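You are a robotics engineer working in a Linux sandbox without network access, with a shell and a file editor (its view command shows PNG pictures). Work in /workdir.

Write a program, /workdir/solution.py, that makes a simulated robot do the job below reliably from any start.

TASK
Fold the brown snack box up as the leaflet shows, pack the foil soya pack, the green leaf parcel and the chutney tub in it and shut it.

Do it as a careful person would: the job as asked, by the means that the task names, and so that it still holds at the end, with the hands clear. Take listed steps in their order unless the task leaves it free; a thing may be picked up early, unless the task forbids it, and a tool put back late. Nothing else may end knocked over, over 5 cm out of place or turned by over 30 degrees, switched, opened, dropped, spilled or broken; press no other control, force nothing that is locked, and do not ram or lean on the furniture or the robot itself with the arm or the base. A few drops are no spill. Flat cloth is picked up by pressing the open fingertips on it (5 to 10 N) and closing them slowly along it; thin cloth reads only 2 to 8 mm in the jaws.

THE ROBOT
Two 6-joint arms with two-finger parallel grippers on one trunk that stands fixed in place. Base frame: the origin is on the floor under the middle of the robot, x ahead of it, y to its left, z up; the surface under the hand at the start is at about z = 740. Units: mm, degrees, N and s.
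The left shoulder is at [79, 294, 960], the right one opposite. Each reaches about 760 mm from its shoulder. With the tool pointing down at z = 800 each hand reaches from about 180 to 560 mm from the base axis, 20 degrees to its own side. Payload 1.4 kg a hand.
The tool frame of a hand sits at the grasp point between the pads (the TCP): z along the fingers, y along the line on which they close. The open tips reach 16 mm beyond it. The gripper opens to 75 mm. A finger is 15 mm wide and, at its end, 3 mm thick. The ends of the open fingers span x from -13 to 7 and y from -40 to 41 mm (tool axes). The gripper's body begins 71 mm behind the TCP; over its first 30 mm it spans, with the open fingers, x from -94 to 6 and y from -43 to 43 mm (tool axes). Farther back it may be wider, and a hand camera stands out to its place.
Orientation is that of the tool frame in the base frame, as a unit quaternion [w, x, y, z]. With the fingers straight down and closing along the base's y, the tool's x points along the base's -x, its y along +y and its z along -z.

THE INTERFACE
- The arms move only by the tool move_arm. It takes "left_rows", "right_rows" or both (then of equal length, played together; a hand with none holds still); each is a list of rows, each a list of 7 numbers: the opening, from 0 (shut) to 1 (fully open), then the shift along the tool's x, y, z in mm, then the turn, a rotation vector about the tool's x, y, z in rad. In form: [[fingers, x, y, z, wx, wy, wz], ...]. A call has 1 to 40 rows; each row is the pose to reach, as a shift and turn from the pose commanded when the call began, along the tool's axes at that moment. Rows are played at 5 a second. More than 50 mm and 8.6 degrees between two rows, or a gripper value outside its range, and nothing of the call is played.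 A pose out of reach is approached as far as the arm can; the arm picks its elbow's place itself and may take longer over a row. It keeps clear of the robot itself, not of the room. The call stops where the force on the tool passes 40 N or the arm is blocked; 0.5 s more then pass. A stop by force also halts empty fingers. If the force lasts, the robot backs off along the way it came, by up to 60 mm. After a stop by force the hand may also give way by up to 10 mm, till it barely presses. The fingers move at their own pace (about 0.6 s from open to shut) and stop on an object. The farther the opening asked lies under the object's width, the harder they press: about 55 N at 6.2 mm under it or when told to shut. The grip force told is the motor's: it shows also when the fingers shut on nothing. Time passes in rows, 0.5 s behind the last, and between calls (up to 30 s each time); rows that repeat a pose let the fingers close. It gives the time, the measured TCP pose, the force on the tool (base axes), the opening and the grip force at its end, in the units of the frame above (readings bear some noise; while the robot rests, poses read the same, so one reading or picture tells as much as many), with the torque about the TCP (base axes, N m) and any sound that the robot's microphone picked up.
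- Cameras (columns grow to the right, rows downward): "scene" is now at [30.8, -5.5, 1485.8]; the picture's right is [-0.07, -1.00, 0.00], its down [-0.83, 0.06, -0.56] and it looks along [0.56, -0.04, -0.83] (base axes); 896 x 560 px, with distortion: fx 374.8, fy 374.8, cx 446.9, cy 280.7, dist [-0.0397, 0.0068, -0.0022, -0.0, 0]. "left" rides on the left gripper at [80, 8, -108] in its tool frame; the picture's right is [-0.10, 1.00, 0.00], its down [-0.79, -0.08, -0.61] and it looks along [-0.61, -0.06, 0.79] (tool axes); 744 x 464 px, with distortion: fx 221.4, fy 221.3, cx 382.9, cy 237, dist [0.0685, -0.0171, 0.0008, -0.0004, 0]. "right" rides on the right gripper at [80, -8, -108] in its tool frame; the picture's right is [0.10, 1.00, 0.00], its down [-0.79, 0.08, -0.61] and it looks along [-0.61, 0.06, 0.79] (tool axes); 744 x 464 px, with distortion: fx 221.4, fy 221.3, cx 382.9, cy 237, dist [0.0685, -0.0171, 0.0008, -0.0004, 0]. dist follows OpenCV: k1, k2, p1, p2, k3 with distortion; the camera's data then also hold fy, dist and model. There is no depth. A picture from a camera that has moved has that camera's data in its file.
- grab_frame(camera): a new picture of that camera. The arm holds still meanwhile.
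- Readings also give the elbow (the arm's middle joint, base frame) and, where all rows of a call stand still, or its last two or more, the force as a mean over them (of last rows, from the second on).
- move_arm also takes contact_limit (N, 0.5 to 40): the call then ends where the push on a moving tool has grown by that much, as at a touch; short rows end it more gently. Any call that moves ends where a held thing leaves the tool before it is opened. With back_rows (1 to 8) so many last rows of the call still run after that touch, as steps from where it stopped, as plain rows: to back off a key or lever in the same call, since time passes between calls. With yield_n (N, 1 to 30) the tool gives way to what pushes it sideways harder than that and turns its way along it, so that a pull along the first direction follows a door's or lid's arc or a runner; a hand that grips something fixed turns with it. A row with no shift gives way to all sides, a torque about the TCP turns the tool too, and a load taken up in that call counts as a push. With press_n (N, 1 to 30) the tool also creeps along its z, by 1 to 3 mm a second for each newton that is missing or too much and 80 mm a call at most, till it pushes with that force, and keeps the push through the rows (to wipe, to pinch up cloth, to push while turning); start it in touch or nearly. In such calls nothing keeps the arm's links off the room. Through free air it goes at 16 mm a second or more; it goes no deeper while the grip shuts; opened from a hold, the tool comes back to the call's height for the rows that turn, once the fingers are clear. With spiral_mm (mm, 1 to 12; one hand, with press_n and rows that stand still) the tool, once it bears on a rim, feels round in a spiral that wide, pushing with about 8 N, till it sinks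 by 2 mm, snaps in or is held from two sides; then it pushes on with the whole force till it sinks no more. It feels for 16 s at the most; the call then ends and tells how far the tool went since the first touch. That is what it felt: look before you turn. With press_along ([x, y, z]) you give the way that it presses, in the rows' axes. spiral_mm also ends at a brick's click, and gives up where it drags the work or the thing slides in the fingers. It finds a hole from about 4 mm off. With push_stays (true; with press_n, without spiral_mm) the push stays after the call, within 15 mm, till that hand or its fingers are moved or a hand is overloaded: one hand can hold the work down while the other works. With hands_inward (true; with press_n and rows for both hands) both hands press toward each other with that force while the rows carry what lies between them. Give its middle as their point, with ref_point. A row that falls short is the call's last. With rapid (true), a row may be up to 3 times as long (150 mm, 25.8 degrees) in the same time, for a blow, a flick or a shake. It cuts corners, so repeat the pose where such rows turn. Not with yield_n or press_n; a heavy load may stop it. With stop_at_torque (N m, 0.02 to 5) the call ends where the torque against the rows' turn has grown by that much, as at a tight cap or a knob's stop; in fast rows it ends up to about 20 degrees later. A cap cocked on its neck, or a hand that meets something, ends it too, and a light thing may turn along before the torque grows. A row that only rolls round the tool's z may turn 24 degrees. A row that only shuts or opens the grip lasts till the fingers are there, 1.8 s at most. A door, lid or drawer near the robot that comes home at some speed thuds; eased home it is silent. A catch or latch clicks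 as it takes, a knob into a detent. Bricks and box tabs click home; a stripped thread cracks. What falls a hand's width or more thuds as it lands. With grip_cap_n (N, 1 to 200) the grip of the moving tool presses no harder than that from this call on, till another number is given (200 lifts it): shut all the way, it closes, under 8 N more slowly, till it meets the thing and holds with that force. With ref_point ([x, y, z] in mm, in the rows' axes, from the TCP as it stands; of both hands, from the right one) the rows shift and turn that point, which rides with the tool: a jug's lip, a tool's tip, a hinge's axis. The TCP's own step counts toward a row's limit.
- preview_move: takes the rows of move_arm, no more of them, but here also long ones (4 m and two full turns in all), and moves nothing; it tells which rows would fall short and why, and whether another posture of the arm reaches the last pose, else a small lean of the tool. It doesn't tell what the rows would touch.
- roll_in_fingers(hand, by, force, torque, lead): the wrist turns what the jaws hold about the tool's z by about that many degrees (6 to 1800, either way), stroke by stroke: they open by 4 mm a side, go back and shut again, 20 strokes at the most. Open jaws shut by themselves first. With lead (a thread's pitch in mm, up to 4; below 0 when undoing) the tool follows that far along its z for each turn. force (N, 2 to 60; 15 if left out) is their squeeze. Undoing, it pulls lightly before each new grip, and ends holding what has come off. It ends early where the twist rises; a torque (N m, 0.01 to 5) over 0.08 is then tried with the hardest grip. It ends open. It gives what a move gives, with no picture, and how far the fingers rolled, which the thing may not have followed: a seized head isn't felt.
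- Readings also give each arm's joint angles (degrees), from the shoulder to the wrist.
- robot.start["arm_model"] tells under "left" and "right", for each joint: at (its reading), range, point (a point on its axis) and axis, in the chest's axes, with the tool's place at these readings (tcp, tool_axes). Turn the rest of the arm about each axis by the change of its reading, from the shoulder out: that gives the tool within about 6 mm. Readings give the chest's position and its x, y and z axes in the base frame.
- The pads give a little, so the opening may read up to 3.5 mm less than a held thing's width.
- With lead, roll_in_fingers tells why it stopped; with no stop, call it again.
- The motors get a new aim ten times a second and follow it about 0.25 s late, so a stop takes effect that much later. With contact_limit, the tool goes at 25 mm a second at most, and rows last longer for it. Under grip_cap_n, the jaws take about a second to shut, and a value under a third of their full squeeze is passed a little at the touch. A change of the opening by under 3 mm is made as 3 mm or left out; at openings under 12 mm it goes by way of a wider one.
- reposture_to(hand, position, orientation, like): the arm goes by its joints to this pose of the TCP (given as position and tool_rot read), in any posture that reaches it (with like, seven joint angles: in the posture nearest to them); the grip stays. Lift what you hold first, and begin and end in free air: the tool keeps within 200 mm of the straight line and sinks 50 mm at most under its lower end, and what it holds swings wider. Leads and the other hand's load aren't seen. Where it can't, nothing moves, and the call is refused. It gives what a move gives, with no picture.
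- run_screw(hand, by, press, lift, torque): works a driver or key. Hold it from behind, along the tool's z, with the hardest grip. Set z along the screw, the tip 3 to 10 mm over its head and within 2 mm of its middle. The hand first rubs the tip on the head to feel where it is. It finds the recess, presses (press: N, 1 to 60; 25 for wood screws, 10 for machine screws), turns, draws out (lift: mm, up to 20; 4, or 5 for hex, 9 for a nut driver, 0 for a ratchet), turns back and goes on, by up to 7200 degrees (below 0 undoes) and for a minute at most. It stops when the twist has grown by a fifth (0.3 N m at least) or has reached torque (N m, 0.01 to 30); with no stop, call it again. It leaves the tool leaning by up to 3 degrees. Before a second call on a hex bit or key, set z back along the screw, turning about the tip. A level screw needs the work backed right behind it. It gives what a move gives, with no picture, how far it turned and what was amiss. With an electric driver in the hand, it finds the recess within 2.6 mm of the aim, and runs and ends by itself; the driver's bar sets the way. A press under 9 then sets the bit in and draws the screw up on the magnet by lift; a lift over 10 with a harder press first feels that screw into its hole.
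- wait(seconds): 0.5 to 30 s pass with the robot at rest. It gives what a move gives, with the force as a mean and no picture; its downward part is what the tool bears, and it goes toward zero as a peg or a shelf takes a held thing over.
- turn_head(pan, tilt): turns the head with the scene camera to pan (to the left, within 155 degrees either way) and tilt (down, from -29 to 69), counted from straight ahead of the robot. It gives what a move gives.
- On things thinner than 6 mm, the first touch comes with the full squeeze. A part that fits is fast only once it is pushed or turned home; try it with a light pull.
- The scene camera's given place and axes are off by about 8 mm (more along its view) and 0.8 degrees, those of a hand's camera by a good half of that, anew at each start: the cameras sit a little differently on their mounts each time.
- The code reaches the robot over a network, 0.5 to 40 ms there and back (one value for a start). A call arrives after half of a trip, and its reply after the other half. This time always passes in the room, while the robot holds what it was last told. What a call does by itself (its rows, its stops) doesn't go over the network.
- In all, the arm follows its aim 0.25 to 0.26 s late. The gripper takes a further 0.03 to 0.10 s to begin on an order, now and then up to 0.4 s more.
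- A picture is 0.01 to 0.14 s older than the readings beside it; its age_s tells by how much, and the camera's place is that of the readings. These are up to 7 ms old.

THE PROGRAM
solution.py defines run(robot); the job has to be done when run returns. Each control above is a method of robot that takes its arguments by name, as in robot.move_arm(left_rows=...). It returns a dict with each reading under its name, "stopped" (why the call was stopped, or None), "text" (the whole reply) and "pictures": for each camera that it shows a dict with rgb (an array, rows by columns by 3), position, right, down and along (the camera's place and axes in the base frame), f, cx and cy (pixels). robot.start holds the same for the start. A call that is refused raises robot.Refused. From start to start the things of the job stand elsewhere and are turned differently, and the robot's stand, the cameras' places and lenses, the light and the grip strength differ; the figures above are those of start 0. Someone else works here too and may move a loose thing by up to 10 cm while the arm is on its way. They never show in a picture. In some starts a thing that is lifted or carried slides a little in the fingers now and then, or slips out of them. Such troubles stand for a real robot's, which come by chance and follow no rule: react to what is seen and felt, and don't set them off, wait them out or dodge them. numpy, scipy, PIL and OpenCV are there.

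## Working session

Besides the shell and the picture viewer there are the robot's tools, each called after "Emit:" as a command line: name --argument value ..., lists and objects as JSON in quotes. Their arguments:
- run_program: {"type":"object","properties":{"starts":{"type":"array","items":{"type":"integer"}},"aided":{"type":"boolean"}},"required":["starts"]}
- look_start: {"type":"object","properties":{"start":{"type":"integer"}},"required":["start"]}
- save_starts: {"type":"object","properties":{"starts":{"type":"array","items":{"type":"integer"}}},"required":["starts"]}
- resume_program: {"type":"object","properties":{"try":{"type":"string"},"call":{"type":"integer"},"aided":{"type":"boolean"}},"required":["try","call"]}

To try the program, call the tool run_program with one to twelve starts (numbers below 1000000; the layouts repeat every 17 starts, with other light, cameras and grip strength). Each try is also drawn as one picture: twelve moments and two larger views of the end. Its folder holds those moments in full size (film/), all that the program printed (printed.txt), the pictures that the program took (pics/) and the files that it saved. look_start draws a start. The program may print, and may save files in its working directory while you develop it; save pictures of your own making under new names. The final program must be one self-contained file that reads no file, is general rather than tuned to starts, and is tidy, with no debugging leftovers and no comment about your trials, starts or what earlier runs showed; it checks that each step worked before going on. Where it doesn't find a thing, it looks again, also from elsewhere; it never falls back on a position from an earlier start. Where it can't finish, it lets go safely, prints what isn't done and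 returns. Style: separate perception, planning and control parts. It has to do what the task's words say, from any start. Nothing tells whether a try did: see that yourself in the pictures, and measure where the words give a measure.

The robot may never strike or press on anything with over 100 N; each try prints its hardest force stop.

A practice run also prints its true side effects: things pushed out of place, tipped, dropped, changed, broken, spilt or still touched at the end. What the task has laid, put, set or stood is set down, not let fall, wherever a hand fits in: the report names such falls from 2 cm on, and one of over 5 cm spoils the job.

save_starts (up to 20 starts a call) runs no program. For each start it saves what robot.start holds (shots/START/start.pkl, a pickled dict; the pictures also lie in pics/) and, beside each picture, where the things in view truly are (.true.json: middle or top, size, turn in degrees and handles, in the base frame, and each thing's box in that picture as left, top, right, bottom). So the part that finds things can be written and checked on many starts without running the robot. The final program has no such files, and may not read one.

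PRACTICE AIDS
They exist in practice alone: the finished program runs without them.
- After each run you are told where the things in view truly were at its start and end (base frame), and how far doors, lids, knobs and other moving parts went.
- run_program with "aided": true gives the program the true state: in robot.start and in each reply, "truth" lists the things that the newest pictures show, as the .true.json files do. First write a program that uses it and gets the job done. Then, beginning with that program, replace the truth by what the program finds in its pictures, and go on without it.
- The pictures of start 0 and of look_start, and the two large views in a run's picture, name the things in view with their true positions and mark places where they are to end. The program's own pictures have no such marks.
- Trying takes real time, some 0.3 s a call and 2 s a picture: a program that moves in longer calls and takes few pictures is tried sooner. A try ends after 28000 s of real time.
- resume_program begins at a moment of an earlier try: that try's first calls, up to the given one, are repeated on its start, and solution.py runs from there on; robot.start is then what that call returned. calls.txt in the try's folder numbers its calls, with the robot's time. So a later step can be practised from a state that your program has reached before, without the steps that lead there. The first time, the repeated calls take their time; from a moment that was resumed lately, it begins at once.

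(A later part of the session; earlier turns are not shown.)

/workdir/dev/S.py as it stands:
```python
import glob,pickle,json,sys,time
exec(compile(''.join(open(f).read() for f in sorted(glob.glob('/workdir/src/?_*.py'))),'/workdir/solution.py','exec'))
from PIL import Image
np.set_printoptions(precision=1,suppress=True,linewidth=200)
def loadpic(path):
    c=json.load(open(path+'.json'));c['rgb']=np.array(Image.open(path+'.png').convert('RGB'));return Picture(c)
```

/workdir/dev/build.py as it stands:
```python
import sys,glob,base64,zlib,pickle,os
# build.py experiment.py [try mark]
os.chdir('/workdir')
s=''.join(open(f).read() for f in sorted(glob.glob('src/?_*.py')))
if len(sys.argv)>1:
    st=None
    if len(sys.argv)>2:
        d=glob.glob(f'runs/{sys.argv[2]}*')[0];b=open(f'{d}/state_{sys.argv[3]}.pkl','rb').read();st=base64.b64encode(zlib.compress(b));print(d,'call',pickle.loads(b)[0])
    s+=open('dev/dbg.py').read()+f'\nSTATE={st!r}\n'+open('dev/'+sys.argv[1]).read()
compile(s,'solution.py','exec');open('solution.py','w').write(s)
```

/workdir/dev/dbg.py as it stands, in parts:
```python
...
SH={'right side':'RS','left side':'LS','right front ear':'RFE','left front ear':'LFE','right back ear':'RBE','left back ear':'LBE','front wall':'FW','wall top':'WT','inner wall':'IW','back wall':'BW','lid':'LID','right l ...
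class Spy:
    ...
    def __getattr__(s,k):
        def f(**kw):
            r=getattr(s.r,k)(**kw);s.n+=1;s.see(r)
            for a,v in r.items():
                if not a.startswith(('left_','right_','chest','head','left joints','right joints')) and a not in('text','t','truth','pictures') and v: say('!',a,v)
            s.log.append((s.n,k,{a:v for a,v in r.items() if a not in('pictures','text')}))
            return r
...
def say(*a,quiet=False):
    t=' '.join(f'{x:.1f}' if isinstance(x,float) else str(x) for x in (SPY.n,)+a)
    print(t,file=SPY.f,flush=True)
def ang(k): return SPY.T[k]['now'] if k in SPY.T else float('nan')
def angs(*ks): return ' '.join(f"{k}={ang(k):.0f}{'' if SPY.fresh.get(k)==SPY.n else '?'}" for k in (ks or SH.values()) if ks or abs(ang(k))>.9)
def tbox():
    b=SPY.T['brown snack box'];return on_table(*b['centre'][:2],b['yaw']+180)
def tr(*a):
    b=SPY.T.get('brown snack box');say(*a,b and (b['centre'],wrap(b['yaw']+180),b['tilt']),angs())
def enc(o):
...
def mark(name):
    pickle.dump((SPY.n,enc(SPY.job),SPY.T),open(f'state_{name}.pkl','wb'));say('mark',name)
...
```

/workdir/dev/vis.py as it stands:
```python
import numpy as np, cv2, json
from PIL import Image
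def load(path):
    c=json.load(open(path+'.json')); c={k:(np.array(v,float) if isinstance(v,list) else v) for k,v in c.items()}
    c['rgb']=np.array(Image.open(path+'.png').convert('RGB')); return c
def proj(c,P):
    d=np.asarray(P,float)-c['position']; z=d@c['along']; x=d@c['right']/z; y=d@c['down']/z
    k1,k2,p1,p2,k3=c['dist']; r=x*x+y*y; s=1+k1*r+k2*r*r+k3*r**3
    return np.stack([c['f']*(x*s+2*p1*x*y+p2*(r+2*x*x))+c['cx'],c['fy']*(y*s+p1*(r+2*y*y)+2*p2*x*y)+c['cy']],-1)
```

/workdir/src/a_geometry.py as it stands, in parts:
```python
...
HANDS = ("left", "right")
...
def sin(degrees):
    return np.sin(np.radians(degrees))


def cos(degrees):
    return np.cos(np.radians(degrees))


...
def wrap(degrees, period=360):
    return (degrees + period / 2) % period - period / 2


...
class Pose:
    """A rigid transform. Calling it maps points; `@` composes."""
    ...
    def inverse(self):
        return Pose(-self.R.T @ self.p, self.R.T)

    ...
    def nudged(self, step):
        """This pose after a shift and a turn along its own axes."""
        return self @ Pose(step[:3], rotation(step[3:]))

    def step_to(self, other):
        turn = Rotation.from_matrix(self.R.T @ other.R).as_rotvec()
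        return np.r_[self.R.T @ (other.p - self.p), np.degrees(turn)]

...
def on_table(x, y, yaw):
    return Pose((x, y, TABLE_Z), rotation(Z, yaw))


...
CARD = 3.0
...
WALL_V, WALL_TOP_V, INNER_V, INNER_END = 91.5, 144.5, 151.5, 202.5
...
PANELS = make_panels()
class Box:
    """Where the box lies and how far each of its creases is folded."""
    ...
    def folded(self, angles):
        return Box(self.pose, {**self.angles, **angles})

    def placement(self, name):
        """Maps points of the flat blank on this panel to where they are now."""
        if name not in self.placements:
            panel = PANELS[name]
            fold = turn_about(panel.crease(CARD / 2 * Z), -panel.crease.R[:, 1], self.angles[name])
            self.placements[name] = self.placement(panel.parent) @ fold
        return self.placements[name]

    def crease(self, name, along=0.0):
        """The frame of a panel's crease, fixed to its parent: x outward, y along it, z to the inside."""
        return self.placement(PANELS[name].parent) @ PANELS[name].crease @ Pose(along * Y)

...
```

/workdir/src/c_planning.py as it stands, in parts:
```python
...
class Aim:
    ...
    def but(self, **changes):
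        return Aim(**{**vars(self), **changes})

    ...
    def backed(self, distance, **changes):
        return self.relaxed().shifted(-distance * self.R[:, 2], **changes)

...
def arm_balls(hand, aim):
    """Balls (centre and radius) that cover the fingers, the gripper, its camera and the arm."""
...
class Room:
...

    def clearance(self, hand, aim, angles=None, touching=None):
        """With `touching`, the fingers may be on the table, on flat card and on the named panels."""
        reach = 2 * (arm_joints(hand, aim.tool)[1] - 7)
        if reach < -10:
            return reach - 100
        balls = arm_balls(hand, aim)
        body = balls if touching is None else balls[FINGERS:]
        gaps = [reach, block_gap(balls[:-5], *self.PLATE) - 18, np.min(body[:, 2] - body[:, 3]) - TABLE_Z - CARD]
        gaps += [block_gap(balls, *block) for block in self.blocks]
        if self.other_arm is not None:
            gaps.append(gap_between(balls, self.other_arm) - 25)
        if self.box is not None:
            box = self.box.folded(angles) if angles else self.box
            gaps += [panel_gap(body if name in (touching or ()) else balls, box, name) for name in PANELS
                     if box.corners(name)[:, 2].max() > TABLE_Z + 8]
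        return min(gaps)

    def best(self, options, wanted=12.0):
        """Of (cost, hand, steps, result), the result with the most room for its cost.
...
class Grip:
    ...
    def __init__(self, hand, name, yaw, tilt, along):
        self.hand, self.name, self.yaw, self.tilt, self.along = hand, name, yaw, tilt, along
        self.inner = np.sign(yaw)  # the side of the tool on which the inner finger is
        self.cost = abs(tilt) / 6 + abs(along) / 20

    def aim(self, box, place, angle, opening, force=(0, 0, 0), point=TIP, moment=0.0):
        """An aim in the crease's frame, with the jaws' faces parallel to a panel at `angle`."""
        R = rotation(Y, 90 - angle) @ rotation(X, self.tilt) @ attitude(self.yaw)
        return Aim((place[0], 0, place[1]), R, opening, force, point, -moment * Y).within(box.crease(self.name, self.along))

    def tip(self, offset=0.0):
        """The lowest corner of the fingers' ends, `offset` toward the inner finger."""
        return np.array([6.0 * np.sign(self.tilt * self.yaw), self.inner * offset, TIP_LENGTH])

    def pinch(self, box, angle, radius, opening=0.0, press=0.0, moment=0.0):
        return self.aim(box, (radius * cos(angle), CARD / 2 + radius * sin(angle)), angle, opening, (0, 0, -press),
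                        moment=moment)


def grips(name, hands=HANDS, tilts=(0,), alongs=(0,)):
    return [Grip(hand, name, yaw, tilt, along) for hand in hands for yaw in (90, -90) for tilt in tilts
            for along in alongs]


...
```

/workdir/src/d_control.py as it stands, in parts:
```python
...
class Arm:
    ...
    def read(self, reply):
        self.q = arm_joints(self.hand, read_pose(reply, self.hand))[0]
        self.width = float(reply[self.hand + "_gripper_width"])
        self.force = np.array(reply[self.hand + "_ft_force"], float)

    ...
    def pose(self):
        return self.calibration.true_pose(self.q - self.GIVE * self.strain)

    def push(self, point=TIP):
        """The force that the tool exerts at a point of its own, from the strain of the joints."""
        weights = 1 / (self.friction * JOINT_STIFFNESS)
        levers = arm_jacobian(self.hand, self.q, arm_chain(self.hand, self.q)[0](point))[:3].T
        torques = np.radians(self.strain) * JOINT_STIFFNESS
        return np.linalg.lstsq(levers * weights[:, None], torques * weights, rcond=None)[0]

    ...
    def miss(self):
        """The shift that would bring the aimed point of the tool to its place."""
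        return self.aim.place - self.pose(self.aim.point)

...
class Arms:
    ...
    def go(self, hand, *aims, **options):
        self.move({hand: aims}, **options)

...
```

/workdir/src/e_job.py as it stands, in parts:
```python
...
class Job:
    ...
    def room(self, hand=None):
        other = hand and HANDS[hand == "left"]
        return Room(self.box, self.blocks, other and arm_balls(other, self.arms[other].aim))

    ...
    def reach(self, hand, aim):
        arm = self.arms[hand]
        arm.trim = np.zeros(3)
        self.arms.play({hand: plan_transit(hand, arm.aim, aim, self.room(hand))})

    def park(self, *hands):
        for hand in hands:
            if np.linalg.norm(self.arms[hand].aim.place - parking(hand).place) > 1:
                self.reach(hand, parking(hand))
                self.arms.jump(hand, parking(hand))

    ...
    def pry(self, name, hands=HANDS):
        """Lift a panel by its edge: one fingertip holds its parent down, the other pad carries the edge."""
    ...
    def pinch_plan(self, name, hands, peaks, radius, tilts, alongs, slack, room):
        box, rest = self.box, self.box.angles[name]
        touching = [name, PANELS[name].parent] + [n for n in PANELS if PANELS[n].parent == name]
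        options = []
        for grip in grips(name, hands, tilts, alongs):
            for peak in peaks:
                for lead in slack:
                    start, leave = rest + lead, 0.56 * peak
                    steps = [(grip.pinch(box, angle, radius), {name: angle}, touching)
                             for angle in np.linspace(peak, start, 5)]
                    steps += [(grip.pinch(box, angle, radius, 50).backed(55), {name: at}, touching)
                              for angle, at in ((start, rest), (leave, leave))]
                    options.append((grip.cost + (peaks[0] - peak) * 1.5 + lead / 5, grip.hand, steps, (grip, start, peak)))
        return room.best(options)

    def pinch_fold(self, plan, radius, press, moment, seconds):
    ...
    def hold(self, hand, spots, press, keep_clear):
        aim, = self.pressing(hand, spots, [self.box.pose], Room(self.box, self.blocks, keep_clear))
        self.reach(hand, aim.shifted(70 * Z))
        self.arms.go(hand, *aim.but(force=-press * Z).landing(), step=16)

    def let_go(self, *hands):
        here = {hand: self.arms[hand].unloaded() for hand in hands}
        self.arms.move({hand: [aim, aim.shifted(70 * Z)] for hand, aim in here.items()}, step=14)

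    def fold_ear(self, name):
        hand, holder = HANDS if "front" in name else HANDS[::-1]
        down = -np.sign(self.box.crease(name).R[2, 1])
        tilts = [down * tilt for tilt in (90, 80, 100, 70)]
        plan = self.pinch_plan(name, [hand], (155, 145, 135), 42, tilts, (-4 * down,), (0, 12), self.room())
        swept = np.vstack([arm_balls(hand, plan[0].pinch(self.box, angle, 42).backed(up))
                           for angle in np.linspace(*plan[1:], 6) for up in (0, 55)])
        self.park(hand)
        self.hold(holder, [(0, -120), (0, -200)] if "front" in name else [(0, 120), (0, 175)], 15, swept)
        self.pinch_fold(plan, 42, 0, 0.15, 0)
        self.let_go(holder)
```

```bash
cd /workdir; cat dev/maps.py; python - <<'E'
import json,glob
for n in range(17):
    T={}
    for f in glob.glob(f'shots/{n}/pics/*.true.json'):
        for t in json.load(open(f))['things']: T[t['name']]=t
    def g(k):
        t=T.get(k)
        return '-' if not t else '(%d,%d,%d)'%(t['centre'][0],t['centre'][1],(t['yaw']+360)%360-180)
    print(n,*[g(k) for k in('brown snack box','foil soya pack','green leaf parcel','chutney tub','leaflet')],[k for k in T if not k.startswith(('brown','foil','green','chut','leafl'))])
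E
```

```text
from lib0 import *
from vis import *
ims=[];S=0.34
for s in range(17):
    c=load(f'../shots/{s}/pics/000_scene')
    x,y=np.meshgrid(np.arange(900,50,-1/S),np.arange(550,-750,-1/S),indexing='ij')
    m=proj(c,np.stack([x,y,x*0+741],-1)).astype(np.float32)
    im=cv2.remap(c['rgb'],m[...,0],m[...,1],cv2.INTER_LINEAR)
    for a in range(200,801,200):
        for b in range(-600,401,200): cv2.drawMarker(im,(int((550-b)*S),int((900-a)*S)),(255,255,0) if (a,b)==(400,0) else (0,0,255),cv2.MARKER_CROSS,7)
    cv2.putText(im,str(s),(3,20),0,.7,(255,0,0),2)
    ims.append(im)
    for cam in('scene','left','right'):
        for t in json.load(open(f'../shots/{s}/pics/000_{cam}.true.json'))['things']:
            if 'leafl' in t['name']: print(s,t)
ims+=[ims[0]*0]*3
Image.fromarray(np.vstack([np.hstack(ims[i:i+4]) for i in range(0,20,4)])).save('../pics/a.png')
L=pickle.load(open('../runs/010_start4/log.pkl','rb'))
for x in pickle.load(open('cal.pkl','rb'))[13]:
    for t in x['truth']:
        if 'leafl' in t['name']: print(t);break
0 (456,-72,15) (407,190,-151) (540,312,-125) (661,146,161) - []
1 (335,-58,-2) (301,226,-113) (465,278,86) (539,15,137) - []
2 (430,-152,7) (368,249,61) (537,201,170) (346,126,-131) - []
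3 (509,-126,-8) (446,175,-174) (575,243,-90) (635,39,49) - []
4 (296,-70,1) (253,212,-30) (410,191,110) (598,119,61) - []
5 (366,-126,-20) (597,176,-22) (505,283,167) (414,157,-3) - []
6 (414,-35,-34) (343,250,-60) (519,263,-53) (639,199,22) - []
7 (342,-2,15) (311,342,67) (491,335,-117) (460,206,106) - []
8 (531,-222,-9) (488,217,-40) (473,99,-160) (680,16,174) - ['cup rack']
9 (361,-145,6) (330,156,90) (475,150,35) (551,35,-50) - []
10 (379,-263,1) (356,47,22) (647,34,-1) (605,-125,20) - []
11 (463,-282,19) (497,146,23) (654,-138,-61) (614,34,163) - []
12 (428,-80,20) (350,213,-50) (532,286,-98) (564,158,111) - []
13 (336,-7,-2) (253,271,162) (529,103,-53) (552,-9,111) - []
14 (436,-66,1) (714,96,86) (485,243,41) (588,93,35) - []
15 (455,-123,34) (505,159,32) (645,75,79) (329,118,-98) - []
16 (333,-147,5) (468,297,119) (433,158,6) (271,195,86) - []
```

```bash
cd /workdir/dev; python maps.py >/dev/null 2>&1; ls -la ../pics/a.png
```

```text
-rw-r--r-- 1 agent agent 2731767 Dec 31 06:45 ../pics/a.png
```

View /workdir/pics/a.png

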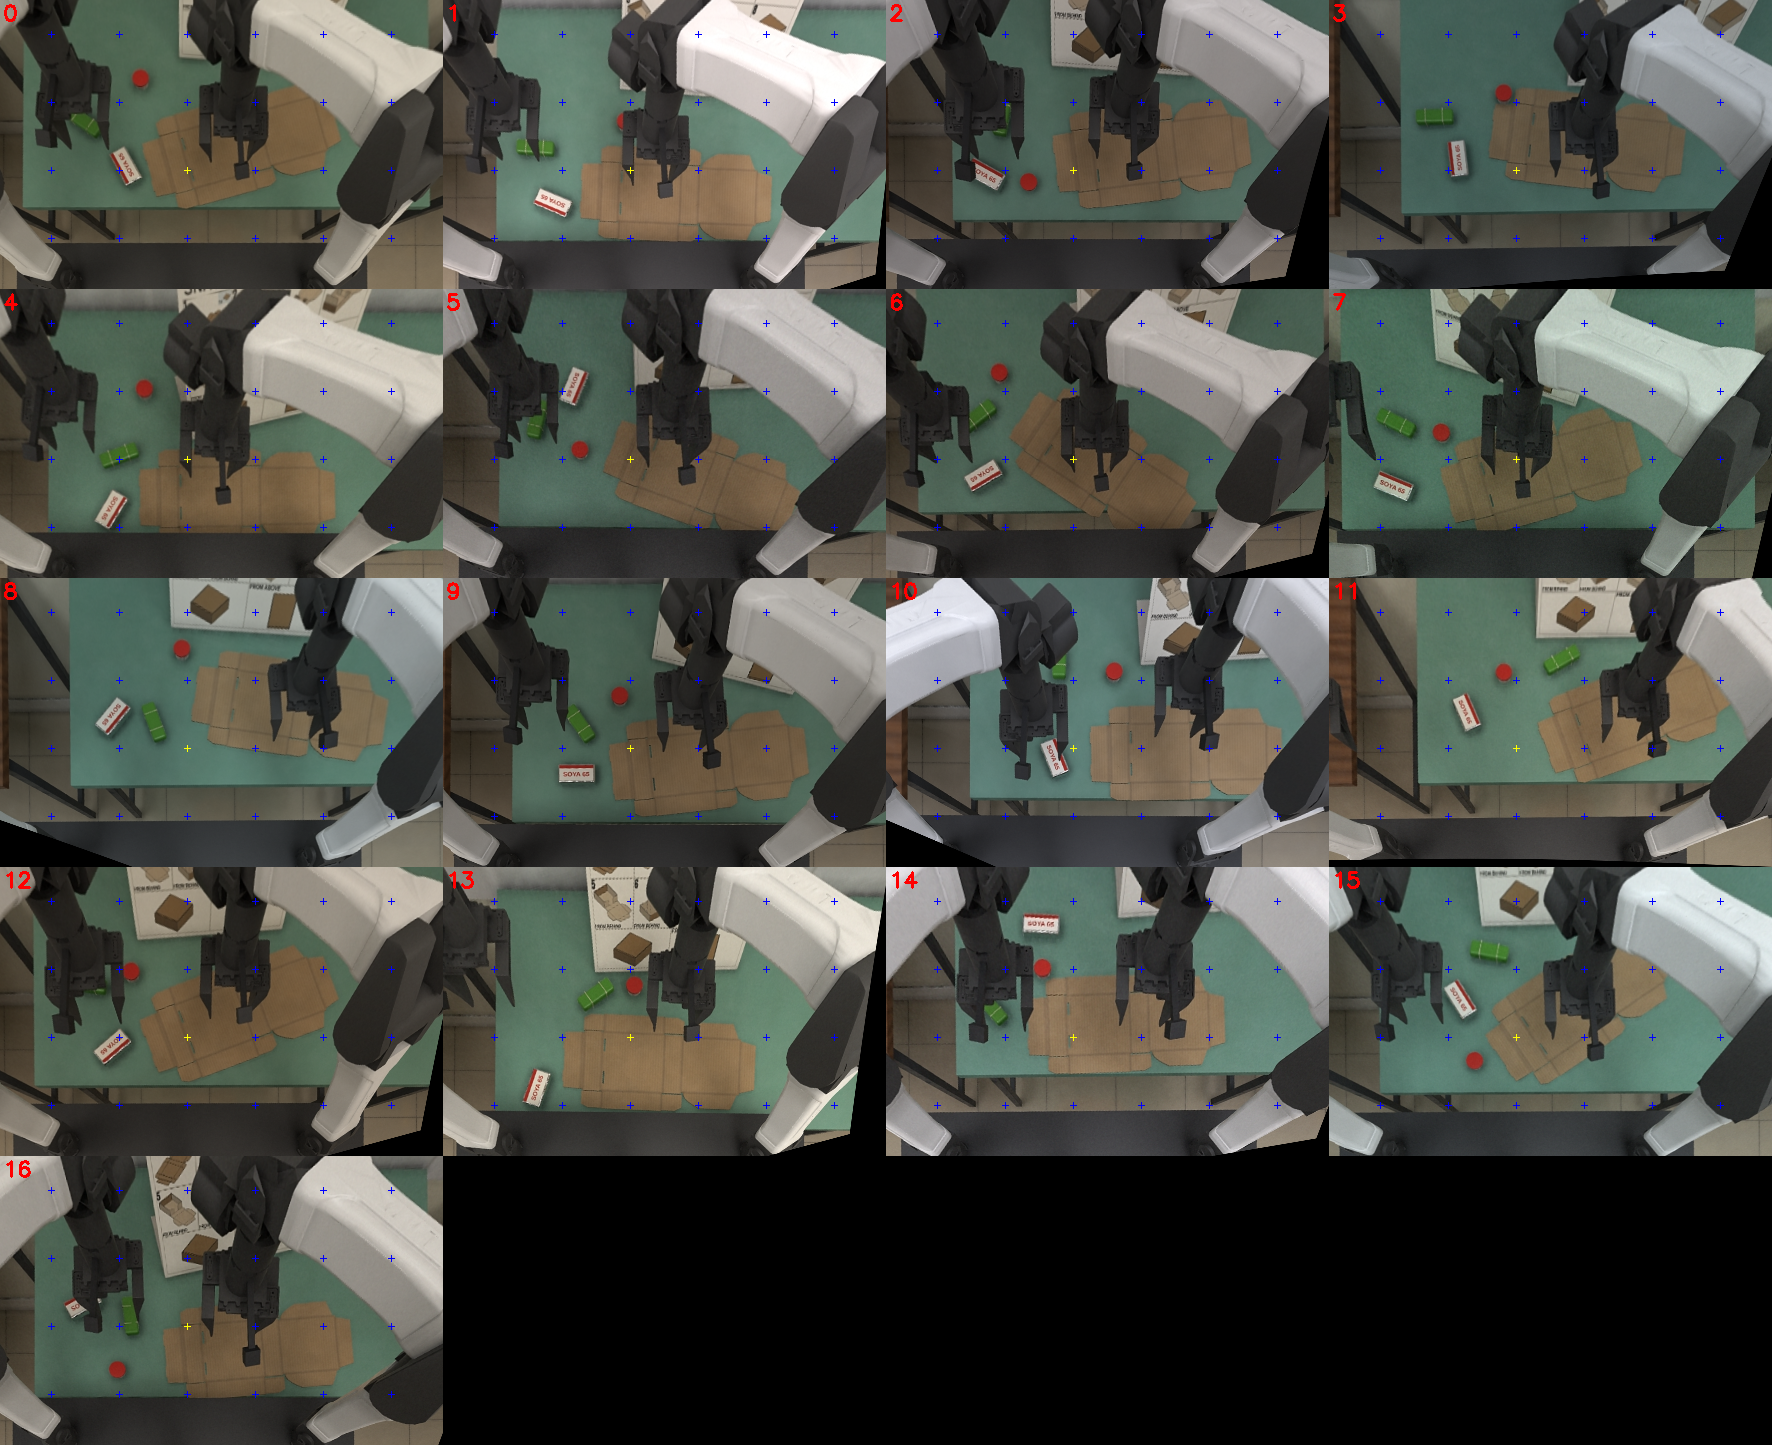

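```bash
cd /workdir; python - <<'E'
s=open('src/c_planning.py').read()
s=s.replace("def clearance(self, hand, aim, angles=None, touching=None):","def clearance(self, hand, aim, box=None, touching=None):")
s=s.replace('''        if self.box is not None:
            box = self.box.folded(angles) if angles else self.box
''','''        box = box or self.box
        if box is not None:
''')
open('src/c_planning.py','w').write(s)
s=open('src/e_job.py').read()
s=s.replace("{name: angle}, touching)","box.folded({name: angle}), touching)").replace("{name: at}, touching)","box.folded({name: at}), touching)")
a=s.index("    def fold_ear")
s=s[:a]+'''    def fold_ear(self, name):
        down = -np.sign(self.box.crease(name).R[2, 1])
        tilts = [down * tilt for tilt in (90, 80, 100, 70)]
        plan = self.pinch_plan(name, HANDS, (150, 140, 130), 42, tilts, (-4 * down,), (0, 15), self.room())
        self.park(HANDS[plan[0].hand == "left"])
        self.pinch_fold(plan, 42, 12, 0.12, 0)

    def move_box(self, goal):
        box, options = self.box, []
        stations = [Box(box.pose.nudged(share * box.pose.step_to(goal)), box.angles) for share in np.linspace(0, 1, 4)]
        for name in ("left side", "right side"):
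            angle = box.angles[name]
            if angle > 50:
                for grip in grips(name, HANDS, (0, -20, 20, -40, 40), (0, -45, 45)):
                    steps = [(grip.pinch(at, angle, 24, 30).backed(up), at, [name]) for at in stations for up in (0, 55)]
                    options.append((grip.cost, grip.hand, steps, grip))
        grip = self.room().best(options)
        say('move', vars(grip))
        hand, angle = grip.hand, box.angles[grip.name]
        self.park(HANDS[hand == "left"])
        self.reach(hand, grip.pinch(box, angle, 24, 30).backed(55))
        self.arms.go(hand, grip.pinch(box, angle, 24, 30), step=12)
        self.arms.go(hand, grip.pinch(box, angle, 24), hold=5, grip_cap_n=40)
        free = grip.pinch(stations[-1], angle, 24, 30)
        self.arms.go(hand, *[grip.pinch(at, angle, 24) for at in stations[1:] + stations[-1:]], step=14, turn=3)
        self.arms.go(hand, free, free, free.backed(55), step=14)
        self.look()
'''
s=s.replace('''        return self.aim(box, (radius''','''XX''')
open('src/e_job.py','w').write(s)
s=open('src/c_planning.py').read()
s=s.replace('''        return self.aim(box, (radius * cos(angle), CARD / 2 + radius * sin(angle)), angle, opening, (0, 0, -press),
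                        moment=moment)''','''        place = (radius * cos(angle), CARD / 2 + radius * sin(angle))
        return self.aim(box, place, angle, opening, moment=moment).but(force=-press * Z)''')
open('src/c_planning.py','w').write(s)
E
cat > dev/x6.py <<'E'
Job.look=true_look
def experiment(job):
    A=job.arms
    job.move_box(on_table(380,-20,-8));mark('moved')
    for n in('left front ear','right front ear','left back ear','right back ear'): job.fold_ear(n)
    mark('ears')
E
cd dev; python build.py x6.py 023 ls
```

```text
runs/023_start6 call 123
```

Emit:
resume_program --try "023_start6" --call 123 --aided true

```text
start 6: the program ran to its end; ended at 321 s after 41 calls; force stops 0; side effects: none; picture: runs/026_start6/film.png
truly, at the start (base frame, mm): brown snack box middle [414.0, -35.0, 741.0], turned 146.0 degrees; foil soya pack middle [343.0, 250.0, 750.0], turned 120.0 degrees; brown snack box inside top [413.0, -37.0, 743.0], turned 146.0 degrees; green leaf parcel middle [519.0, 263.0, 750.0], turned 127.0 degrees; chutney tub middle [639.0, 199.0, 750.0], turned -158.0 degrees; brown snack box right back ear middle [254.0, -69.0, 741.0], turned to 0.0 degrees (shut 90.0, open 0.0); brown snack box right side middle [321.0, 29.0, 741.0], turned to 0.0 degrees (shut 90.0, open 0.0); brown snack box back wall middle [347.0, -133.0, 741.0], turned to -0.0 degrees (shut 90.0, open 0.0); brown snack box right lid wing middle [197.0, -171.0, 741.0], turned to 0.0 degrees (shut 90.0, open 0.0); brown snack box right front ear middle [387.0, 126.0, 741.0], turned to -0.0 degrees (shut 90.0, open 0.0); brown snack box lid middle [284.0, -226.0, 741.0], turned to -0.0 degrees (shut 90.0, open 0.0); brown snack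 box left back ear middle [441.0, -196.0, 741.0], turned to 0.0 degrees (shut 90.0, open 0.0); brown snack box front wall middle [481.0, 62.0, 741.0], turned to -0.0 degrees (shut 90.0, open 0.0); brown snack box left side middle [507.0, -99.0, 741.0], turned to -0.0 degrees (shut 90.0, open 0.0); brown snack box left lid wing middle [366.0, -287.0, 741.0], turned to 0.0 degrees (shut 90.0, open 0.0); brown snack box wall top middle [498.0, 87.0, 741.0], turned to -0.0 degrees (shut 90.0, open 0.0)
truly, at the end (base frame, mm): brown snack box middle [324.0, -62.0, 742.0], turned 133.0 degrees; foil soya pack middle [343.0, 250.0, 750.0], turned 120.0 degrees; brown snack box inside top [322.0, -63.0, 744.0], turned 133.0 degrees; green leaf parcel middle [519.0, 263.0, 750.0], turned 127.0 degrees; chutney tub middle [639.0, 199.0, 750.0], turned -158.0 degrees; brown snack box left back ear middle [294.0, -178.0, 774.0], turned to 66.6 degrees (shut 90.0, open 0.0); brown snack box left side middle [386.0, -129.0, 769.0], turned to 78.6 degrees (shut 90.0, open 0.0); brown snack box back wall middle [236.0, -142.0, 742.0], turned to -0.6 degrees (shut 90.0, open 0.0); brown snack box left lid wing middle [220.0, -297.0, 741.0], turned to 0.1 degrees (shut 90.0, open 0.0); brown snack box lid middle [153.0, -219.0, 740.0], turned to -0.3 degrees (shut 90.0, open 0.0); brown snack box right back ear middle [173.0, -70.0, 768.0], turned to -18.0 degrees (shut 90.0, open 0.0); brown snack box right side middle [264.0, 2.0, 768.0], turned to 88.7 degrees (shut 90.0, open 0.0); brown snack box left front ear middle [440.0, -43.0, 774.0], turned to 68.4 degrees (shut 90.0, open 0.0); brown snack box right lid wing middle [81.0, -145.0, 740.0], turned to 0.0 degrees (shut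 90.0, open 0.0); brown snack box front wall middle [411.0, 18.0, 742.0], turned to 0.5 degrees (shut 90.0, open 0.0); brown snack box right front ear middle [359.0, 59.0, 769.0], turned to 47.7 degrees (shut 90.0, open 0.0)
truly, parts that move: brown snack box right back ear turns from 90 (shut) to 0 (open) degrees: 0 at the start, -40.8 to 0 on the way, -18 at the end; brown snack box right side turns from 90 (shut) to 0 (open) degrees: 0 at the start, 0 to 151.4 on the way, 88.7 at the end; brown snack box back wall turns from 90 (shut) to 0 (open) degrees: -0 at the start, -1.1 to 0.7 on the way, -0.6 at the end; brown snack box right lid wing turns from 90 (shut) to 0 (open) degrees: 0 at the start, 0 to 0 on the way, 0 at the end; brown snack box right front ear turns from 90 (shut) to 0 (open) degrees: -0 at the start, -40.4 to 110.4 on the way, 47.7 at the end; brown snack box lid turns from 90 (shut) to 0 (open) degrees: -0 at the start, -0.3 to 0.1 on the way, -0.3 at the end; brown snack box left back ear turns from 90 (shut) to 0 (open) degrees: 0 at the start, -9.9 to 130.7 on the way, 66.6 at the end; brown snack box front wall turns from 90 (shut) to 0 (open) degrees: -0 at the start, -0 to 0.8 on the way, 0.5 at the end
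```

```bash
bash /workdir/dev/L; head -3 /workdir/runs/023*/calls.txt;  tail -2 /workdir/runs/023*/calls.txt
```

```text
/workdir/runs/026_start6
123 move {'hand': 'left', 'name': 'right side', 'yaw': 90, 'tilt': 0, 'along': 0, 'inner': np.int64(1), 'cost': 0.0}
132 look ([370.0, -27.0, 742.0], -10.0, 0) RS=86 LS=80 RFE=-18 LFE=-1 RBE=-18 LBE=-1
132 mark moved
132 pinch {'hand': 'left', 'name': 'left front ear', 'yaw': -90, 'tilt': np.float64(70.0), 'along': np.float64(-4.0), 'inner': np.int64(-1), 'cost': np.float64(11.866666666666665)} 14.0 140
138 gripped 2.1 ([370.0, -31.0, 742.0], -7.0, 0) RS=86 LS=79 RFE=-18 LFE=11 RBE=-18? LBE=-1
139 peak [ 6.3 -6.   6.8] [-5.6  4.5  9.7] ([378.0, -35.0, 742.0], -5.0, 0) RS=86 LS=80 RFE=-18 LFE=136 RBE=-18 LBE=-1
143 look ([378.0, -34.0, 742.0], -5.0, 0) RS=86 LS=80 RFE=-18 LFE=69 RBE=-18 LBE=-1
143 pinch {'hand': 'left', 'name': 'right front ear', 'yaw': -90, 'tilt': np.float64(-70.0), 'along': np.float64(4.0), 'inner': np.int64(-1), 'cost': np.float64(11.866666666666665)} -3.1 150
149 gripped 2.1 ([377.0, -35.0, 742.0], -5.0, 0) RS=88 LS=80 RFE=-3 LFE=69 RBE=-18 LBE=-1?
150 peak [-14.    6.7   3. ] [ 6.1 -2.1  9.3] ([313.0, -65.0, 741.0], -44.0, 0) RS=92 LS=80 RFE=110 LFE=68 RBE=-18 LBE=-1
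154 look ([309.0, -61.0, 742.0], -42.0, 0) RS=89 LS=80 RFE=48 LFE=68 RBE=-18 LBE=-1
156 pinch {'hand': 'right', 'name': 'left back ear', 'yaw': 90, 'tilt': np.float64(-100.0), 'along': np.float64(4.0), 'inner': np.int64(1), 'cost': np.float64(16.866666666666667)} -1.0 140
159 gripped 2.3 ([307.0, -60.0, 742.0], -42.0, 0) RS=89 LS=80 RFE=48 LFE=68 RBE=-18 LBE=-1
160 peak [ 2.4 -0.9  2.1] [-1.2  0.5 11.6] ([323.0, -61.0, 742.0], -49.0, 0) RS=89 LS=79 RFE=48 LFE=68 RBE=-18 LBE=131
164 look ([324.0, -62.0, 742.0], -47.0, 0) RS=89 LS=79 RFE=48 LFE=68 RBE=-18 LBE=67
164 TypeError("'NoneType' object is not subscriptable") ["experiment:for n in('left front ear','right front ear','left back ear',", 'fold_ear:self.park(HANDS[plan[0].hand == "left"])']
164 end ([324.0, -62.0, 742.0], -47.0, 0) RS=89 LS=79 RFE=48 LFE=68 RBE=-18 LBE=67
1 1.3 s reposture_to
2 2.9 s reposture_to
3 4.1 s turn_head
122 232.4 s grab_frame
123 232.5 s grab_frame
```

```bash
cd /workdir; python - <<'E'
s=open('src/e_job.py').read()
a=s.index("    def fold_ear"); b=s.index("    def move_box")
s=s[:a]+'''    def fold_ears(self, end):
        hand, holder = HANDS if end == "front" else HANDS[::-1]
        plans = []
        for name in (f"left {end} ear", f"right {end} ear"):
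            down = -np.sign(self.box.crease(name).R[2, 1])
            tilts = [down * tilt for tilt in (90, 80, 100, 70)]
            plans.append(self.pinch_plan(name, [hand], (150, 140, 130), 42, tilts, (-4 * down,), (0, 15), self.room()))
        swept = np.vstack([arm_balls(hand, plan[0].pinch(self.box, angle, 42).backed(up))
                           for plan in plans for angle in np.linspace(*plan[1:], 6) for up in (0, 55)])
        self.park(hand)
        self.hold(holder, [(0, -200), (0, -260)] if end == "front" else [(0, 175), (0, 120)], 12, swept)
        for plan in plans:
            self.pinch_fold(plan, 42, 0, 0.12, 0)
        self.let_go(holder)

    def roll_plan(self, grip):
        box, rest = self.box, self.box.angles
        frame = box.crease("front wall", grip.along).inverse()

        def pushing(wall, roll, radius, angle, opening, force):
            lead = rest["inner wall"] - rest["wall top"]
            state = box.folded({"front wall": wall, "wall top": (roll - lead) / 2, "inner wall": (roll + lead) / 2})
            face = frame @ state.placement("inner wall")
            place = face((0, INNER_V + radius, 0))[::2]
            return grip.aim(box, place, angle, opening, force * face.R[:, 2], grip.tip(opening / 2 + 2))

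        wall, roll = rest["front wall"], rest["wall top"] + rest["inner wall"]
        route = [pushing(wall + share * (90 - wall), roll + 36 * min(2 * share, 0.5 + share / 2), 34, 35 + 45 * share, 0,
                         4 * min(2 * share, 0.5 + share / 2)) for share in np.linspace(0, 1, 7)]
        route += [pushing(92, 75, 34, 85, 35, 6), pushing(92, 95, 34, 85, 70, 7), pushing(92, 125, 36, 88, 70, 8)]
        return route

    def roll_front_wall(self):
        names = ["front wall", "wall top", "inner wall"]
        options = []
        for grip in grips("front wall", ["left"], (0, -15, 15)):
            route = self.roll_plan(grip)
            options.append((grip.cost, "left", [(aim, None, names) for aim in [route[0].backed(40)] + route], (grip, route)))
        grip, route = self.room().best(options)
        say('roll', vars(grip))
        self.park("left")
        self.hold("right", [(0, -30), (0, -50)], 25, np.vstack([arm_balls("left", aim) for aim in route]))
        self.reach("left", route[0].backed(40))
        self.arms.go("left", route[0], step=10)
        C = self.box.crease("front wall")
        for aim in route[1:]:
            self.arms.go("left", aim, step=10)
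            tr('roll', C.inverse()(aim.place), C.R.T @ self.arms["left"].miss(), C.R.T @ self.arms["left"].push(aim.point))
        mark('rolled')
        for opening, height in ((50, 36), (35, 30), (20, 28), (0, 28)):
            aim = grip.aim(self.box, (1.5 - max(opening, 10) / 2 + (opening > 40) * 6, height), 90, opening, (0, 0, -6 * opening / 50), grip.tip())
            self.arms.go("left", aim, hold=2, grip_cap_n=30)
            tr('squeeze', self.arms["left"].width, C.R.T @ self.arms["left"].miss())
        self.look()
        mark('squeezed')
        self.arms.go("left", aim.but(opening=30), hold=3)
        tr('opened')

'''+s[b:]
open('src/e_job.py','w').write(s)
s=open('src/c_planning.py').read()
s=s.replace("self.cost = abs(tilt) / 6","self.cost = abs(wrap(tilt, 90)) / 6")
open('src/c_planning.py','w').write(s)
E
cat > dev/x6.py <<'E'
Job.look=true_look
def experiment(job):
    A=job.arms
    job.fold_ears('front');job.fold_ears('back')
    mark('ears')
    job.pry('inner wall',['left']);mark('pry1')
    if job.box.angles['inner wall']+job.box.angles['wall top']<20: job.pry('inner wall',['left']);mark('pry2')
    job.roll_front_wall()
E
cd dev; python build.py x6.py 026 moved
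```

```text
runs/026_start6 call 132
```

Emit:
resume_program --try "026_start6" --call 132 --aided true

```text
start 6: the program ran to its end; ended at 306 s after 25 calls; force stops 0; side effects: none; picture: runs/027_start6/film.png
truly, at the start (base frame, mm): brown snack box middle [414.0, -35.0, 741.0], turned 146.0 degrees; foil soya pack middle [343.0, 250.0, 750.0], turned 120.0 degrees; brown snack box inside top [413.0, -37.0, 743.0], turned 146.0 degrees; green leaf parcel middle [519.0, 263.0, 750.0], turned 127.0 degrees; chutney tub middle [639.0, 199.0, 750.0], turned -158.0 degrees; brown snack box right back ear middle [254.0, -69.0, 741.0], turned to 0.0 degrees (shut 90.0, open 0.0); brown snack box right side middle [321.0, 29.0, 741.0], turned to 0.0 degrees (shut 90.0, open 0.0); brown snack box back wall middle [347.0, -133.0, 741.0], turned to -0.0 degrees (shut 90.0, open 0.0); brown snack box right lid wing middle [197.0, -171.0, 741.0], turned to 0.0 degrees (shut 90.0, open 0.0); brown snack box right front ear middle [387.0, 126.0, 741.0], turned to -0.0 degrees (shut 90.0, open 0.0); brown snack box lid middle [284.0, -226.0, 741.0], turned to -0.0 degrees (shut 90.0, open 0.0); brown snack box left back ear middle [441.0, -196.0, 741.0], turned to 0.0 degrees (shut 90.0, open 0.0); brown snack box front wall middle [481.0, 62.0, 741.0], turned to -0.0 degrees (shut 90.0, open 0.0); brown snack box left side middle [507.0, -99.0, 741.0], turned to -0.0 degrees (shut 90.0, open 0.0); brown snack box left lid wing middle [366.0, -287.0, 741.0], turned to 0.0 degrees (shut 90.0, open 0.0); brown snack box wall top middle [498.0, 87.0, 741.0], turned to -0.0 degrees (shut 90.0, open 0.0)
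truly, at the end (base frame, mm): brown snack box middle [370.0, -27.0, 742.0], turned 170.0 degrees; foil soya pack middle [343.0, 250.0, 750.0], turned 120.0 degrees; brown snack box inside top [369.0, -29.0, 743.0], turned 170.0 degrees; green leaf parcel middle [519.0, 263.0, 750.0], turned 127.0 degrees; chutney tub middle [639.0, 199.0, 750.0], turned -158.0 degrees; brown snack box right front ear middle [328.0, 77.0, 769.0], turned to 76.4 degrees (shut 90.0, open 0.0); brown snack box lid middle [330.0, -255.0, 741.0], turned to 0.0 degrees (shut 90.0, open 0.0); brown snack box front wall middle [390.0, 89.0, 742.0], turned to 0.2 degrees (shut 90.0, open 0.0); brown snack box back wall middle [349.0, -143.0, 742.0], turned to -0.0 degrees (shut 90.0, open 0.0); brown snack box left front ear middle [450.0, 58.0, 773.0], turned to 70.3 degrees (shut 90.0, open 0.0); brown snack box wall top middle [396.0, 119.0, 742.0], turned to -0.0 degrees (shut 90.0, open 0.0); brown snack box right lid wing middle [228.0, -240.0, 742.0], turned to 0.0 degrees (shut 90.0, open 0.0); brown snack box right side middle [283.0, -12.0, 768.0], turned to 87.4 degrees (shut 90.0, open 0.0); brown snack box right back ear middle [254.0, -124.0, 768.0], turned to -18.5 degrees (shut 90.0, open 0.0); brown snack box inner wall middle [401.0, 148.0, 742.0], turned to 0.0 degrees (shut 90.0, open 0.0); brown snack box left back ear middle [440.0, -159.0, 767.0], turned to -1.0 degrees (shut 90.0, open 0.0)
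truly, parts that move: brown snack box right back ear turns from 90 (shut) to 0 (open) degrees: 0 at the start, -18.6 to 0 on the way, -18.5 at the end; brown snack box right side turns from 90 (shut) to 0 (open) degrees: 0 at the start, 0 to 87.4 on the way, 87.4 at the end; brown snack box back wall turns from 90 (shut) to 0 (open) degrees: -0 at the start, -2.1 to 0.3 on the way, -0 at the end; brown snack box right lid wing turns from 90 (shut) to 0 (open) degrees: 0 at the start, 0 to 0 on the way, 0 at the end; brown snack box right front ear turns from 90 (shut) to 0 (open) degrees: -0 at the start, -18.2 to 150.1 on the way, 76.4 at the end; brown snack box lid turns from 90 (shut) to 0 (open) degrees: -0 at the start, -0 to 2.5 on the way, 0 at the end; brown snack box left back ear turns from 90 (shut) to 0 (open) degrees: 0 at the start, -1 to 0 on the way, -1 at the end; brown snack box front wall turns from 90 (shut) to 0 (open) degrees: -0 at the start, -0 to 0.2 on the way, 0.2 at the end
```

```bash
bash /workdir/dev/L
```

```text
/workdir/runs/027_start6
136 pinch {'hand': 'left', 'name': 'left front ear', 'yaw': -90, 'tilt': np.float64(70.0), 'along': np.float64(-4.0), 'inner': np.int64(-1), 'cost': np.float64(3.5333333333333337)} 14.0 140
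139 gripped 2.3 ([370.0, -27.0, 742.0], -10.0, 0) RS=86? LS=80 RFE=-18? LFE=14 RBE=-18 LBE=-1
140 peak [2.4 0.1 2.7] [-1.4  1.4 -1.1] ([370.0, -27.0, 744.0], -10.0, 0) RS=86? LS=80 RFE=-18? LFE=139 RBE=-18 LBE=-1 BW=-2 LID=2
145 look ([370.0, -27.0, 742.0], -10.0, 0) RS=86? LS=80 RFE=-18? LFE=70 RBE=-18 LBE=-1
145 pinch {'hand': 'left', 'name': 'right front ear', 'yaw': -90, 'tilt': np.float64(-80.0), 'along': np.float64(4.0), 'inner': np.int64(-1), 'cost': np.float64(1.8666666666666667)} -3.2 150
150 gripped 2.1 ([370.0, -27.0, 742.0], -10.0, 0) RS=87 LS=80? RFE=-3 LFE=70? RBE=-18 LBE=-1
151 peak [-0.3  2.2  0.4] [ 2.8 -5.6 -1.4] ([370.0, -27.0, 742.0], -10.0, 0) RS=87 LS=80? RFE=150 LFE=70 RBE=-18 LBE=-1 BW=-1
156 look ([370.0, -27.0, 742.0], -10.0, 0) RS=87 LS=80? RFE=76 LFE=70 RBE=-18 LBE=-1
157 TypeError("'NoneType' object is not subscriptable") ["experiment:job.fold_ears('front');job.fold_ears('back')", 'fold_ears:for plan in plans for angle in np.linspace(*plan[1:], 6) for']
157 end ([370.0, -27.0, 742.0], -10.0, 0) RS=87 LS=80? RFE=76 LFE=70 RBE=-18 LBE=-1
```

```bash
cd /workdir/dev; cat > t4.py <<'E'
from S import *
j=object.__new__(Job); j.blocks=[]
A={'left side':85,'right side':85,**{k:-12 for k in PANELS if 'ear' in k}}
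t=time.time()
for th in(-20,-10,0,10,20):
    print('theta',th)
    for x in(420,390,360,330):
        row=[]
        for y in(50,0,-50,-100,-150,-200):
            j.box=Box(on_table(x,y,th),A);s=''
            for name,hand in(('left front ear','left'),('right front ear','left'),('left back ear','right'),('right back ear','right')):
                down = -np.sign(j.box.crease(name).R[2, 1])
                p=j.pinch_plan(name,[hand],(150,140,130),36,[down*t for t in(90,75,105,60)],(-4*down,),(0,20),j.room())
                s+='.' if p is None else str(p[2]//10-10)
            row.append(s)
        print(x,*row)
print(time.time()-t)
E
python t4.py
```

```text
theta -20
420 .55. .55. .55. .555 .555 ..55
390 555. .55. .55. .555 .555 ..55
360 554. 555. 555. .55. .55. ..5.
330 555. 555. 555. 455. .55. ..5.
theta -10
420 553. 455. 3555 .555 ..55 ..55
390 555. 555. 4555 .555 ..55 ..55
360 555. 555. 5555 3555 ..55 ..55
330 555. 555. 555. 455. ..5. ..5.
theta 0
420 5535 5555 3555 ..55 ..55 ..55
390 554. 5555 4.55 ..55 ..55 ..55
360 555. 5555 5.55 3.55 ..55 ..55
330 555. 5555 5.55 5.55 ..55 ..55
theta 10
420 5535 5.45 3.55 ..55 ..55 ..55
390 5545 5.55 5.55 3.55 ..55 ..55
360 5555 5.55 5.55 5.55 ..55 ..55
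330 5.55 5.55 5.55 5.55 3.55 ..55
theta 20
420 5..5 5..5 5..5 ...5 ...5 ...5
390 5..5 5..5 5.55 4.55 ..55 ..55
360 5.55 5.55 4.55 4.55 3.55 ..55
330 5.55 5.55 5.55 4.55 3.55 ..55
15.270281076431274
```

```bash
cd /workdir; python - <<'E'
s=open('src/e_job.py').read()
s=s.replace("(90, 80, 100, 70)","(90, 75, 105, 60)").replace("(150, 140, 130), 42, tilts, (-4 * down,), (0, 15)","(155, 145, 135), 36, tilts, (-4 * down,), (0, 20)").replace("angle, 42)","angle, 36)").replace("plan, 42,","plan, 36,")
s=s.replace("vars(grip)","gs(grip)")
open('src/e_job.py','w').write(s)
s=open('dev/dbg.py').read()
s=s.replace("say(*a,b and (b['centre'],wrap(b['yaw']+180),b['tilt']),angs())","P=b and getattr(SPY.job,'G',Pose())@tbox();say(*a,b and '@(%d,%d,%d,%d,t%d)'%(*P.p[:2],b['centre'][2],P.yaw,b['tilt']),changed())")
s=s.replace("def tbox():","""LAST={}
def changed():
    o=[]
    for k in SH.values():
        if k in SPY.T and abs(ang(k)-LAST.get(k,0))>1.5: LAST[k]=ang(k);o.append(f'{k}={ang(k):.0f}')
    return ' '.join(o)
def gs(g): return f'{g.hand} {g.name} y{g.yaw} t{g.tilt:.0f} a{g.along:.0f}'
def tbox():""")
s=s.replace("and a not in('text','t','truth','pictures') and v","and a not in('text','t','truth','pictures','stops so far') and not a.startswith('stopped in') and v")
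open('dev/dbg.py','w').write(s)
E
cat > dev/x6.py <<'E'
Job.look=true_look
def experiment(job):
    A=job.arms
    job.move_box(on_table(385,-30,-4));mark('moved')
    job.fold_ears('front');job.fold_ears('back')
    mark('ears')
    job.pry('inner wall',['left']);mark('pry1')
    if job.box.angles['inner wall']+job.box.angles['wall top']<20: job.pry('inner wall',['left']);mark('pry2')
    job.roll_front_wall()
E
cd dev; python build.py x6.py 026 moved
```

```text
runs/026_start6 call 132
```

Emit:
resume_program --try "026_start6" --call 132 --aided true

```text
start 6: the program ran to its end; ended at 397 s after 73 calls; force stops 0; side effects: snack box is still touched; picture: runs/028_start6/film.png
truly, at the start (base frame, mm): brown snack box middle [414.0, -35.0, 741.0], turned 146.0 degrees; foil soya pack middle [343.0, 250.0, 750.0], turned 120.0 degrees; brown snack box inside top [413.0, -37.0, 743.0], turned 146.0 degrees; green leaf parcel middle [519.0, 263.0, 750.0], turned 127.0 degrees; chutney tub middle [639.0, 199.0, 750.0], turned -158.0 degrees; brown snack box right back ear middle [254.0, -69.0, 741.0], turned to 0.0 degrees (shut 90.0, open 0.0); brown snack box right side middle [321.0, 29.0, 741.0], turned to 0.0 degrees (shut 90.0, open 0.0); brown snack box back wall middle [347.0, -133.0, 741.0], turned to -0.0 degrees (shut 90.0, open 0.0); brown snack box right lid wing middle [197.0, -171.0, 741.0], turned to 0.0 degrees (shut 90.0, open 0.0); brown snack box right front ear middle [387.0, 126.0, 741.0], turned to -0.0 degrees (shut 90.0, open 0.0); brown snack box lid middle [284.0, -226.0, 741.0], turned to -0.0 degrees (shut 90.0, open 0.0); brown snack box left back ear middle [441.0, -196.0, 741.0], turned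 to 0.0 degrees (shut 90.0, open 0.0); brown snack box front wall middle [481.0, 62.0, 741.0], turned to -0.0 degrees (shut 90.0, open 0.0); brown snack box left side middle [507.0, -99.0, 741.0], turned to -0.0 degrees (shut 90.0, open 0.0); brown snack box left lid wing middle [366.0, -287.0, 741.0], turned to 0.0 degrees (shut 90.0, open 0.0); brown snack box wall top middle [498.0, 87.0, 741.0], turned to -0.0 degrees (shut 90.0, open 0.0)
truly, at the end (base frame, mm): brown snack box middle [374.0, -41.0, 741.0], turned 175.0 degrees; foil soya pack middle [343.0, 250.0, 750.0], turned 120.0 degrees; brown snack box inside top [374.0, -42.0, 743.0], turned 175.0 degrees; green leaf parcel middle [519.0, 263.0, 750.0], turned 127.0 degrees; chutney tub middle [639.0, 199.0, 750.0], turned -158.0 degrees; brown snack box back wall middle [364.0, -158.0, 741.0], turned to 0.0 degrees (shut 90.0, open 0.0); brown snack box right back ear middle [308.0, -129.0, 769.0], turned to 79.1 degrees (shut 90.0, open 0.0); brown snack box left back ear middle [429.0, -140.0, 773.0], turned to 78.5 degrees (shut 90.0, open 0.0); brown snack box right side middle [287.0, -33.0, 768.0], turned to 88.4 degrees (shut 90.0, open 0.0); brown snack box left side middle [465.0, -49.0, 768.0], turned to 79.4 degrees (shut 90.0, open 0.0); brown snack box right front ear middle [324.0, 58.0, 769.0], turned to 78.7 degrees (shut 90.0, open 0.0); brown snack box left front ear middle [447.0, 53.0, 773.0], turned to 67.3 degrees (shut 90.0, open 0.0); brown snack box front wall middle [385.0, 77.0, 742.0], turned to 0.8 degrees (shut 90.0, open 0.0); brown snack box lid middle [354.0, -271.0, 741.0], turned to -0.0 degrees (shut 90.0, open 0.0); brown snack box right lid wing middle [251.0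, -265.0, 742.0], turned to 0.0 degrees (shut 90.0, open 0.0); brown snack box wall top middle [387.0, 107.0, 742.0], turned to 0.9 degrees (shut 90.0, open 0.0)
truly, parts that move: brown snack box right back ear turns from 90 (shut) to 0 (open) degrees: 0 at the start, -18.5 to 155.2 on the way, 79.1 at the end; brown snack box right side turns from 90 (shut) to 0 (open) degrees: 0 at the start, 0 to 88.6 on the way, 88.4 at the end; brown snack box back wall turns from 90 (shut) to 0 (open) degrees: -0 at the start, -0.6 to 0.4 on the way, 0 at the end; brown snack box right lid wing turns from 90 (shut) to 0 (open) degrees: 0 at the start, 0 to 0 on the way, 0 at the end; brown snack box right front ear turns from 90 (shut) to 0 (open) degrees: -0 at the start, -18.2 to 154.7 on the way, 78.7 at the end; brown snack box lid turns from 90 (shut) to 0 (open) degrees: -0 at the start, -0 to 0.6 on the way, -0 at the end; brown snack box left back ear turns from 90 (shut) to 0 (open) degrees: 0 at the start, -1.1 to 154.6 on the way, 78.5 at the end; brown snack box front wall turns from 90 (shut) to 0 (open) degrees: -0 at the start, -1.5 to 0.8 on the way, 0.8 at the end
```

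```bash
bash /workdir/dev/L
```

```text
/workdir/runs/028_start6
132 move left right side y90 t0 a0
139 look @(381,-32,742,-5,t0) RS=86 LS=80 RFE=-18 RBE=-18
139 mark moved
143 pinch left left front ear y-90 t60 a-4 -1.0 135
147 gripped 2.3 @(380,-32,742,-4,t0) LFE=-2
148 peak [ 3.1 -0.8  4.8] [-5.8  4.9 -0.4] @(380,-32,742,-4,t0) LFE=134
153 look @(380,-32,742,-4,t0) LFE=68
153 pinch left right front ear y-90 t-75 a4 1.8 155
159 gripped 2.1 @(380,-32,742,-4,t0) RFE=1
160 peak [-2.   3.4 -0.7] [ 2.1 -3.6 -1.3] @(380,-32,742,-4,t0) RFE=155
165 look @(380,-32,742,-4,t0) RFE=79
170 pinch right left back ear y90 t-75 a4 -1.0 155
173 gripped 2.3 @(380,-32,742,-4,t0) 
174 peak [-0.2 -1.3  0.8] [-3.7 -2.  -0.5] @(380,-32,742,-4,t0) LBE=155
179 look @(380,-32,742,-4,t0) LBE=79
179 pinch right right back ear y90 t75 a-4 1.5 155
184 gripped 2.3 @(380,-32,742,-4,t0) RBE=1
185 peak [-3.  -3.4  1. ] [ 2.6  3.1 -0.6] @(380,-32,742,-4,t0) RS=89 RBE=155
190 look @(380,-32,742,-4,t0) RBE=79
191 mark ears
191 pry left inner wall y-90 t-24 a0 45
197 pried 52.5 [-11.3  -1.6  -1.8] @(380,-30,742,-4,t0) WT=4 IW=50
201 look @(380,-30,742,-4,t0) WT=1 IW=22
201 mark pry1
201 roll left front wall y-90 t0 a0
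205 ! right hand out of reach, approached as far as the arm can row 11 (row 11: the arm would meet the robot's body; short by 21.0 mm and 4.0 degrees)
205 Stopped('right hand out of reach, approached as far as the arm can') ['experiment:job.roll_front_wall()', 'roll_front_wall:self.hold("right", [(0, -30), (0, -50)], 25, np.vstack([arm_', 'hold:self.arms.go(hand, *aim.but(force=-press * Z).landing(), ste', 'go:self.move({hand: aims}, **options)', 'move:self.play({hand: path[1:] + path[-1:] * hold for hand, path ']
205 end @(380,-30,741,-4,t0) 
```

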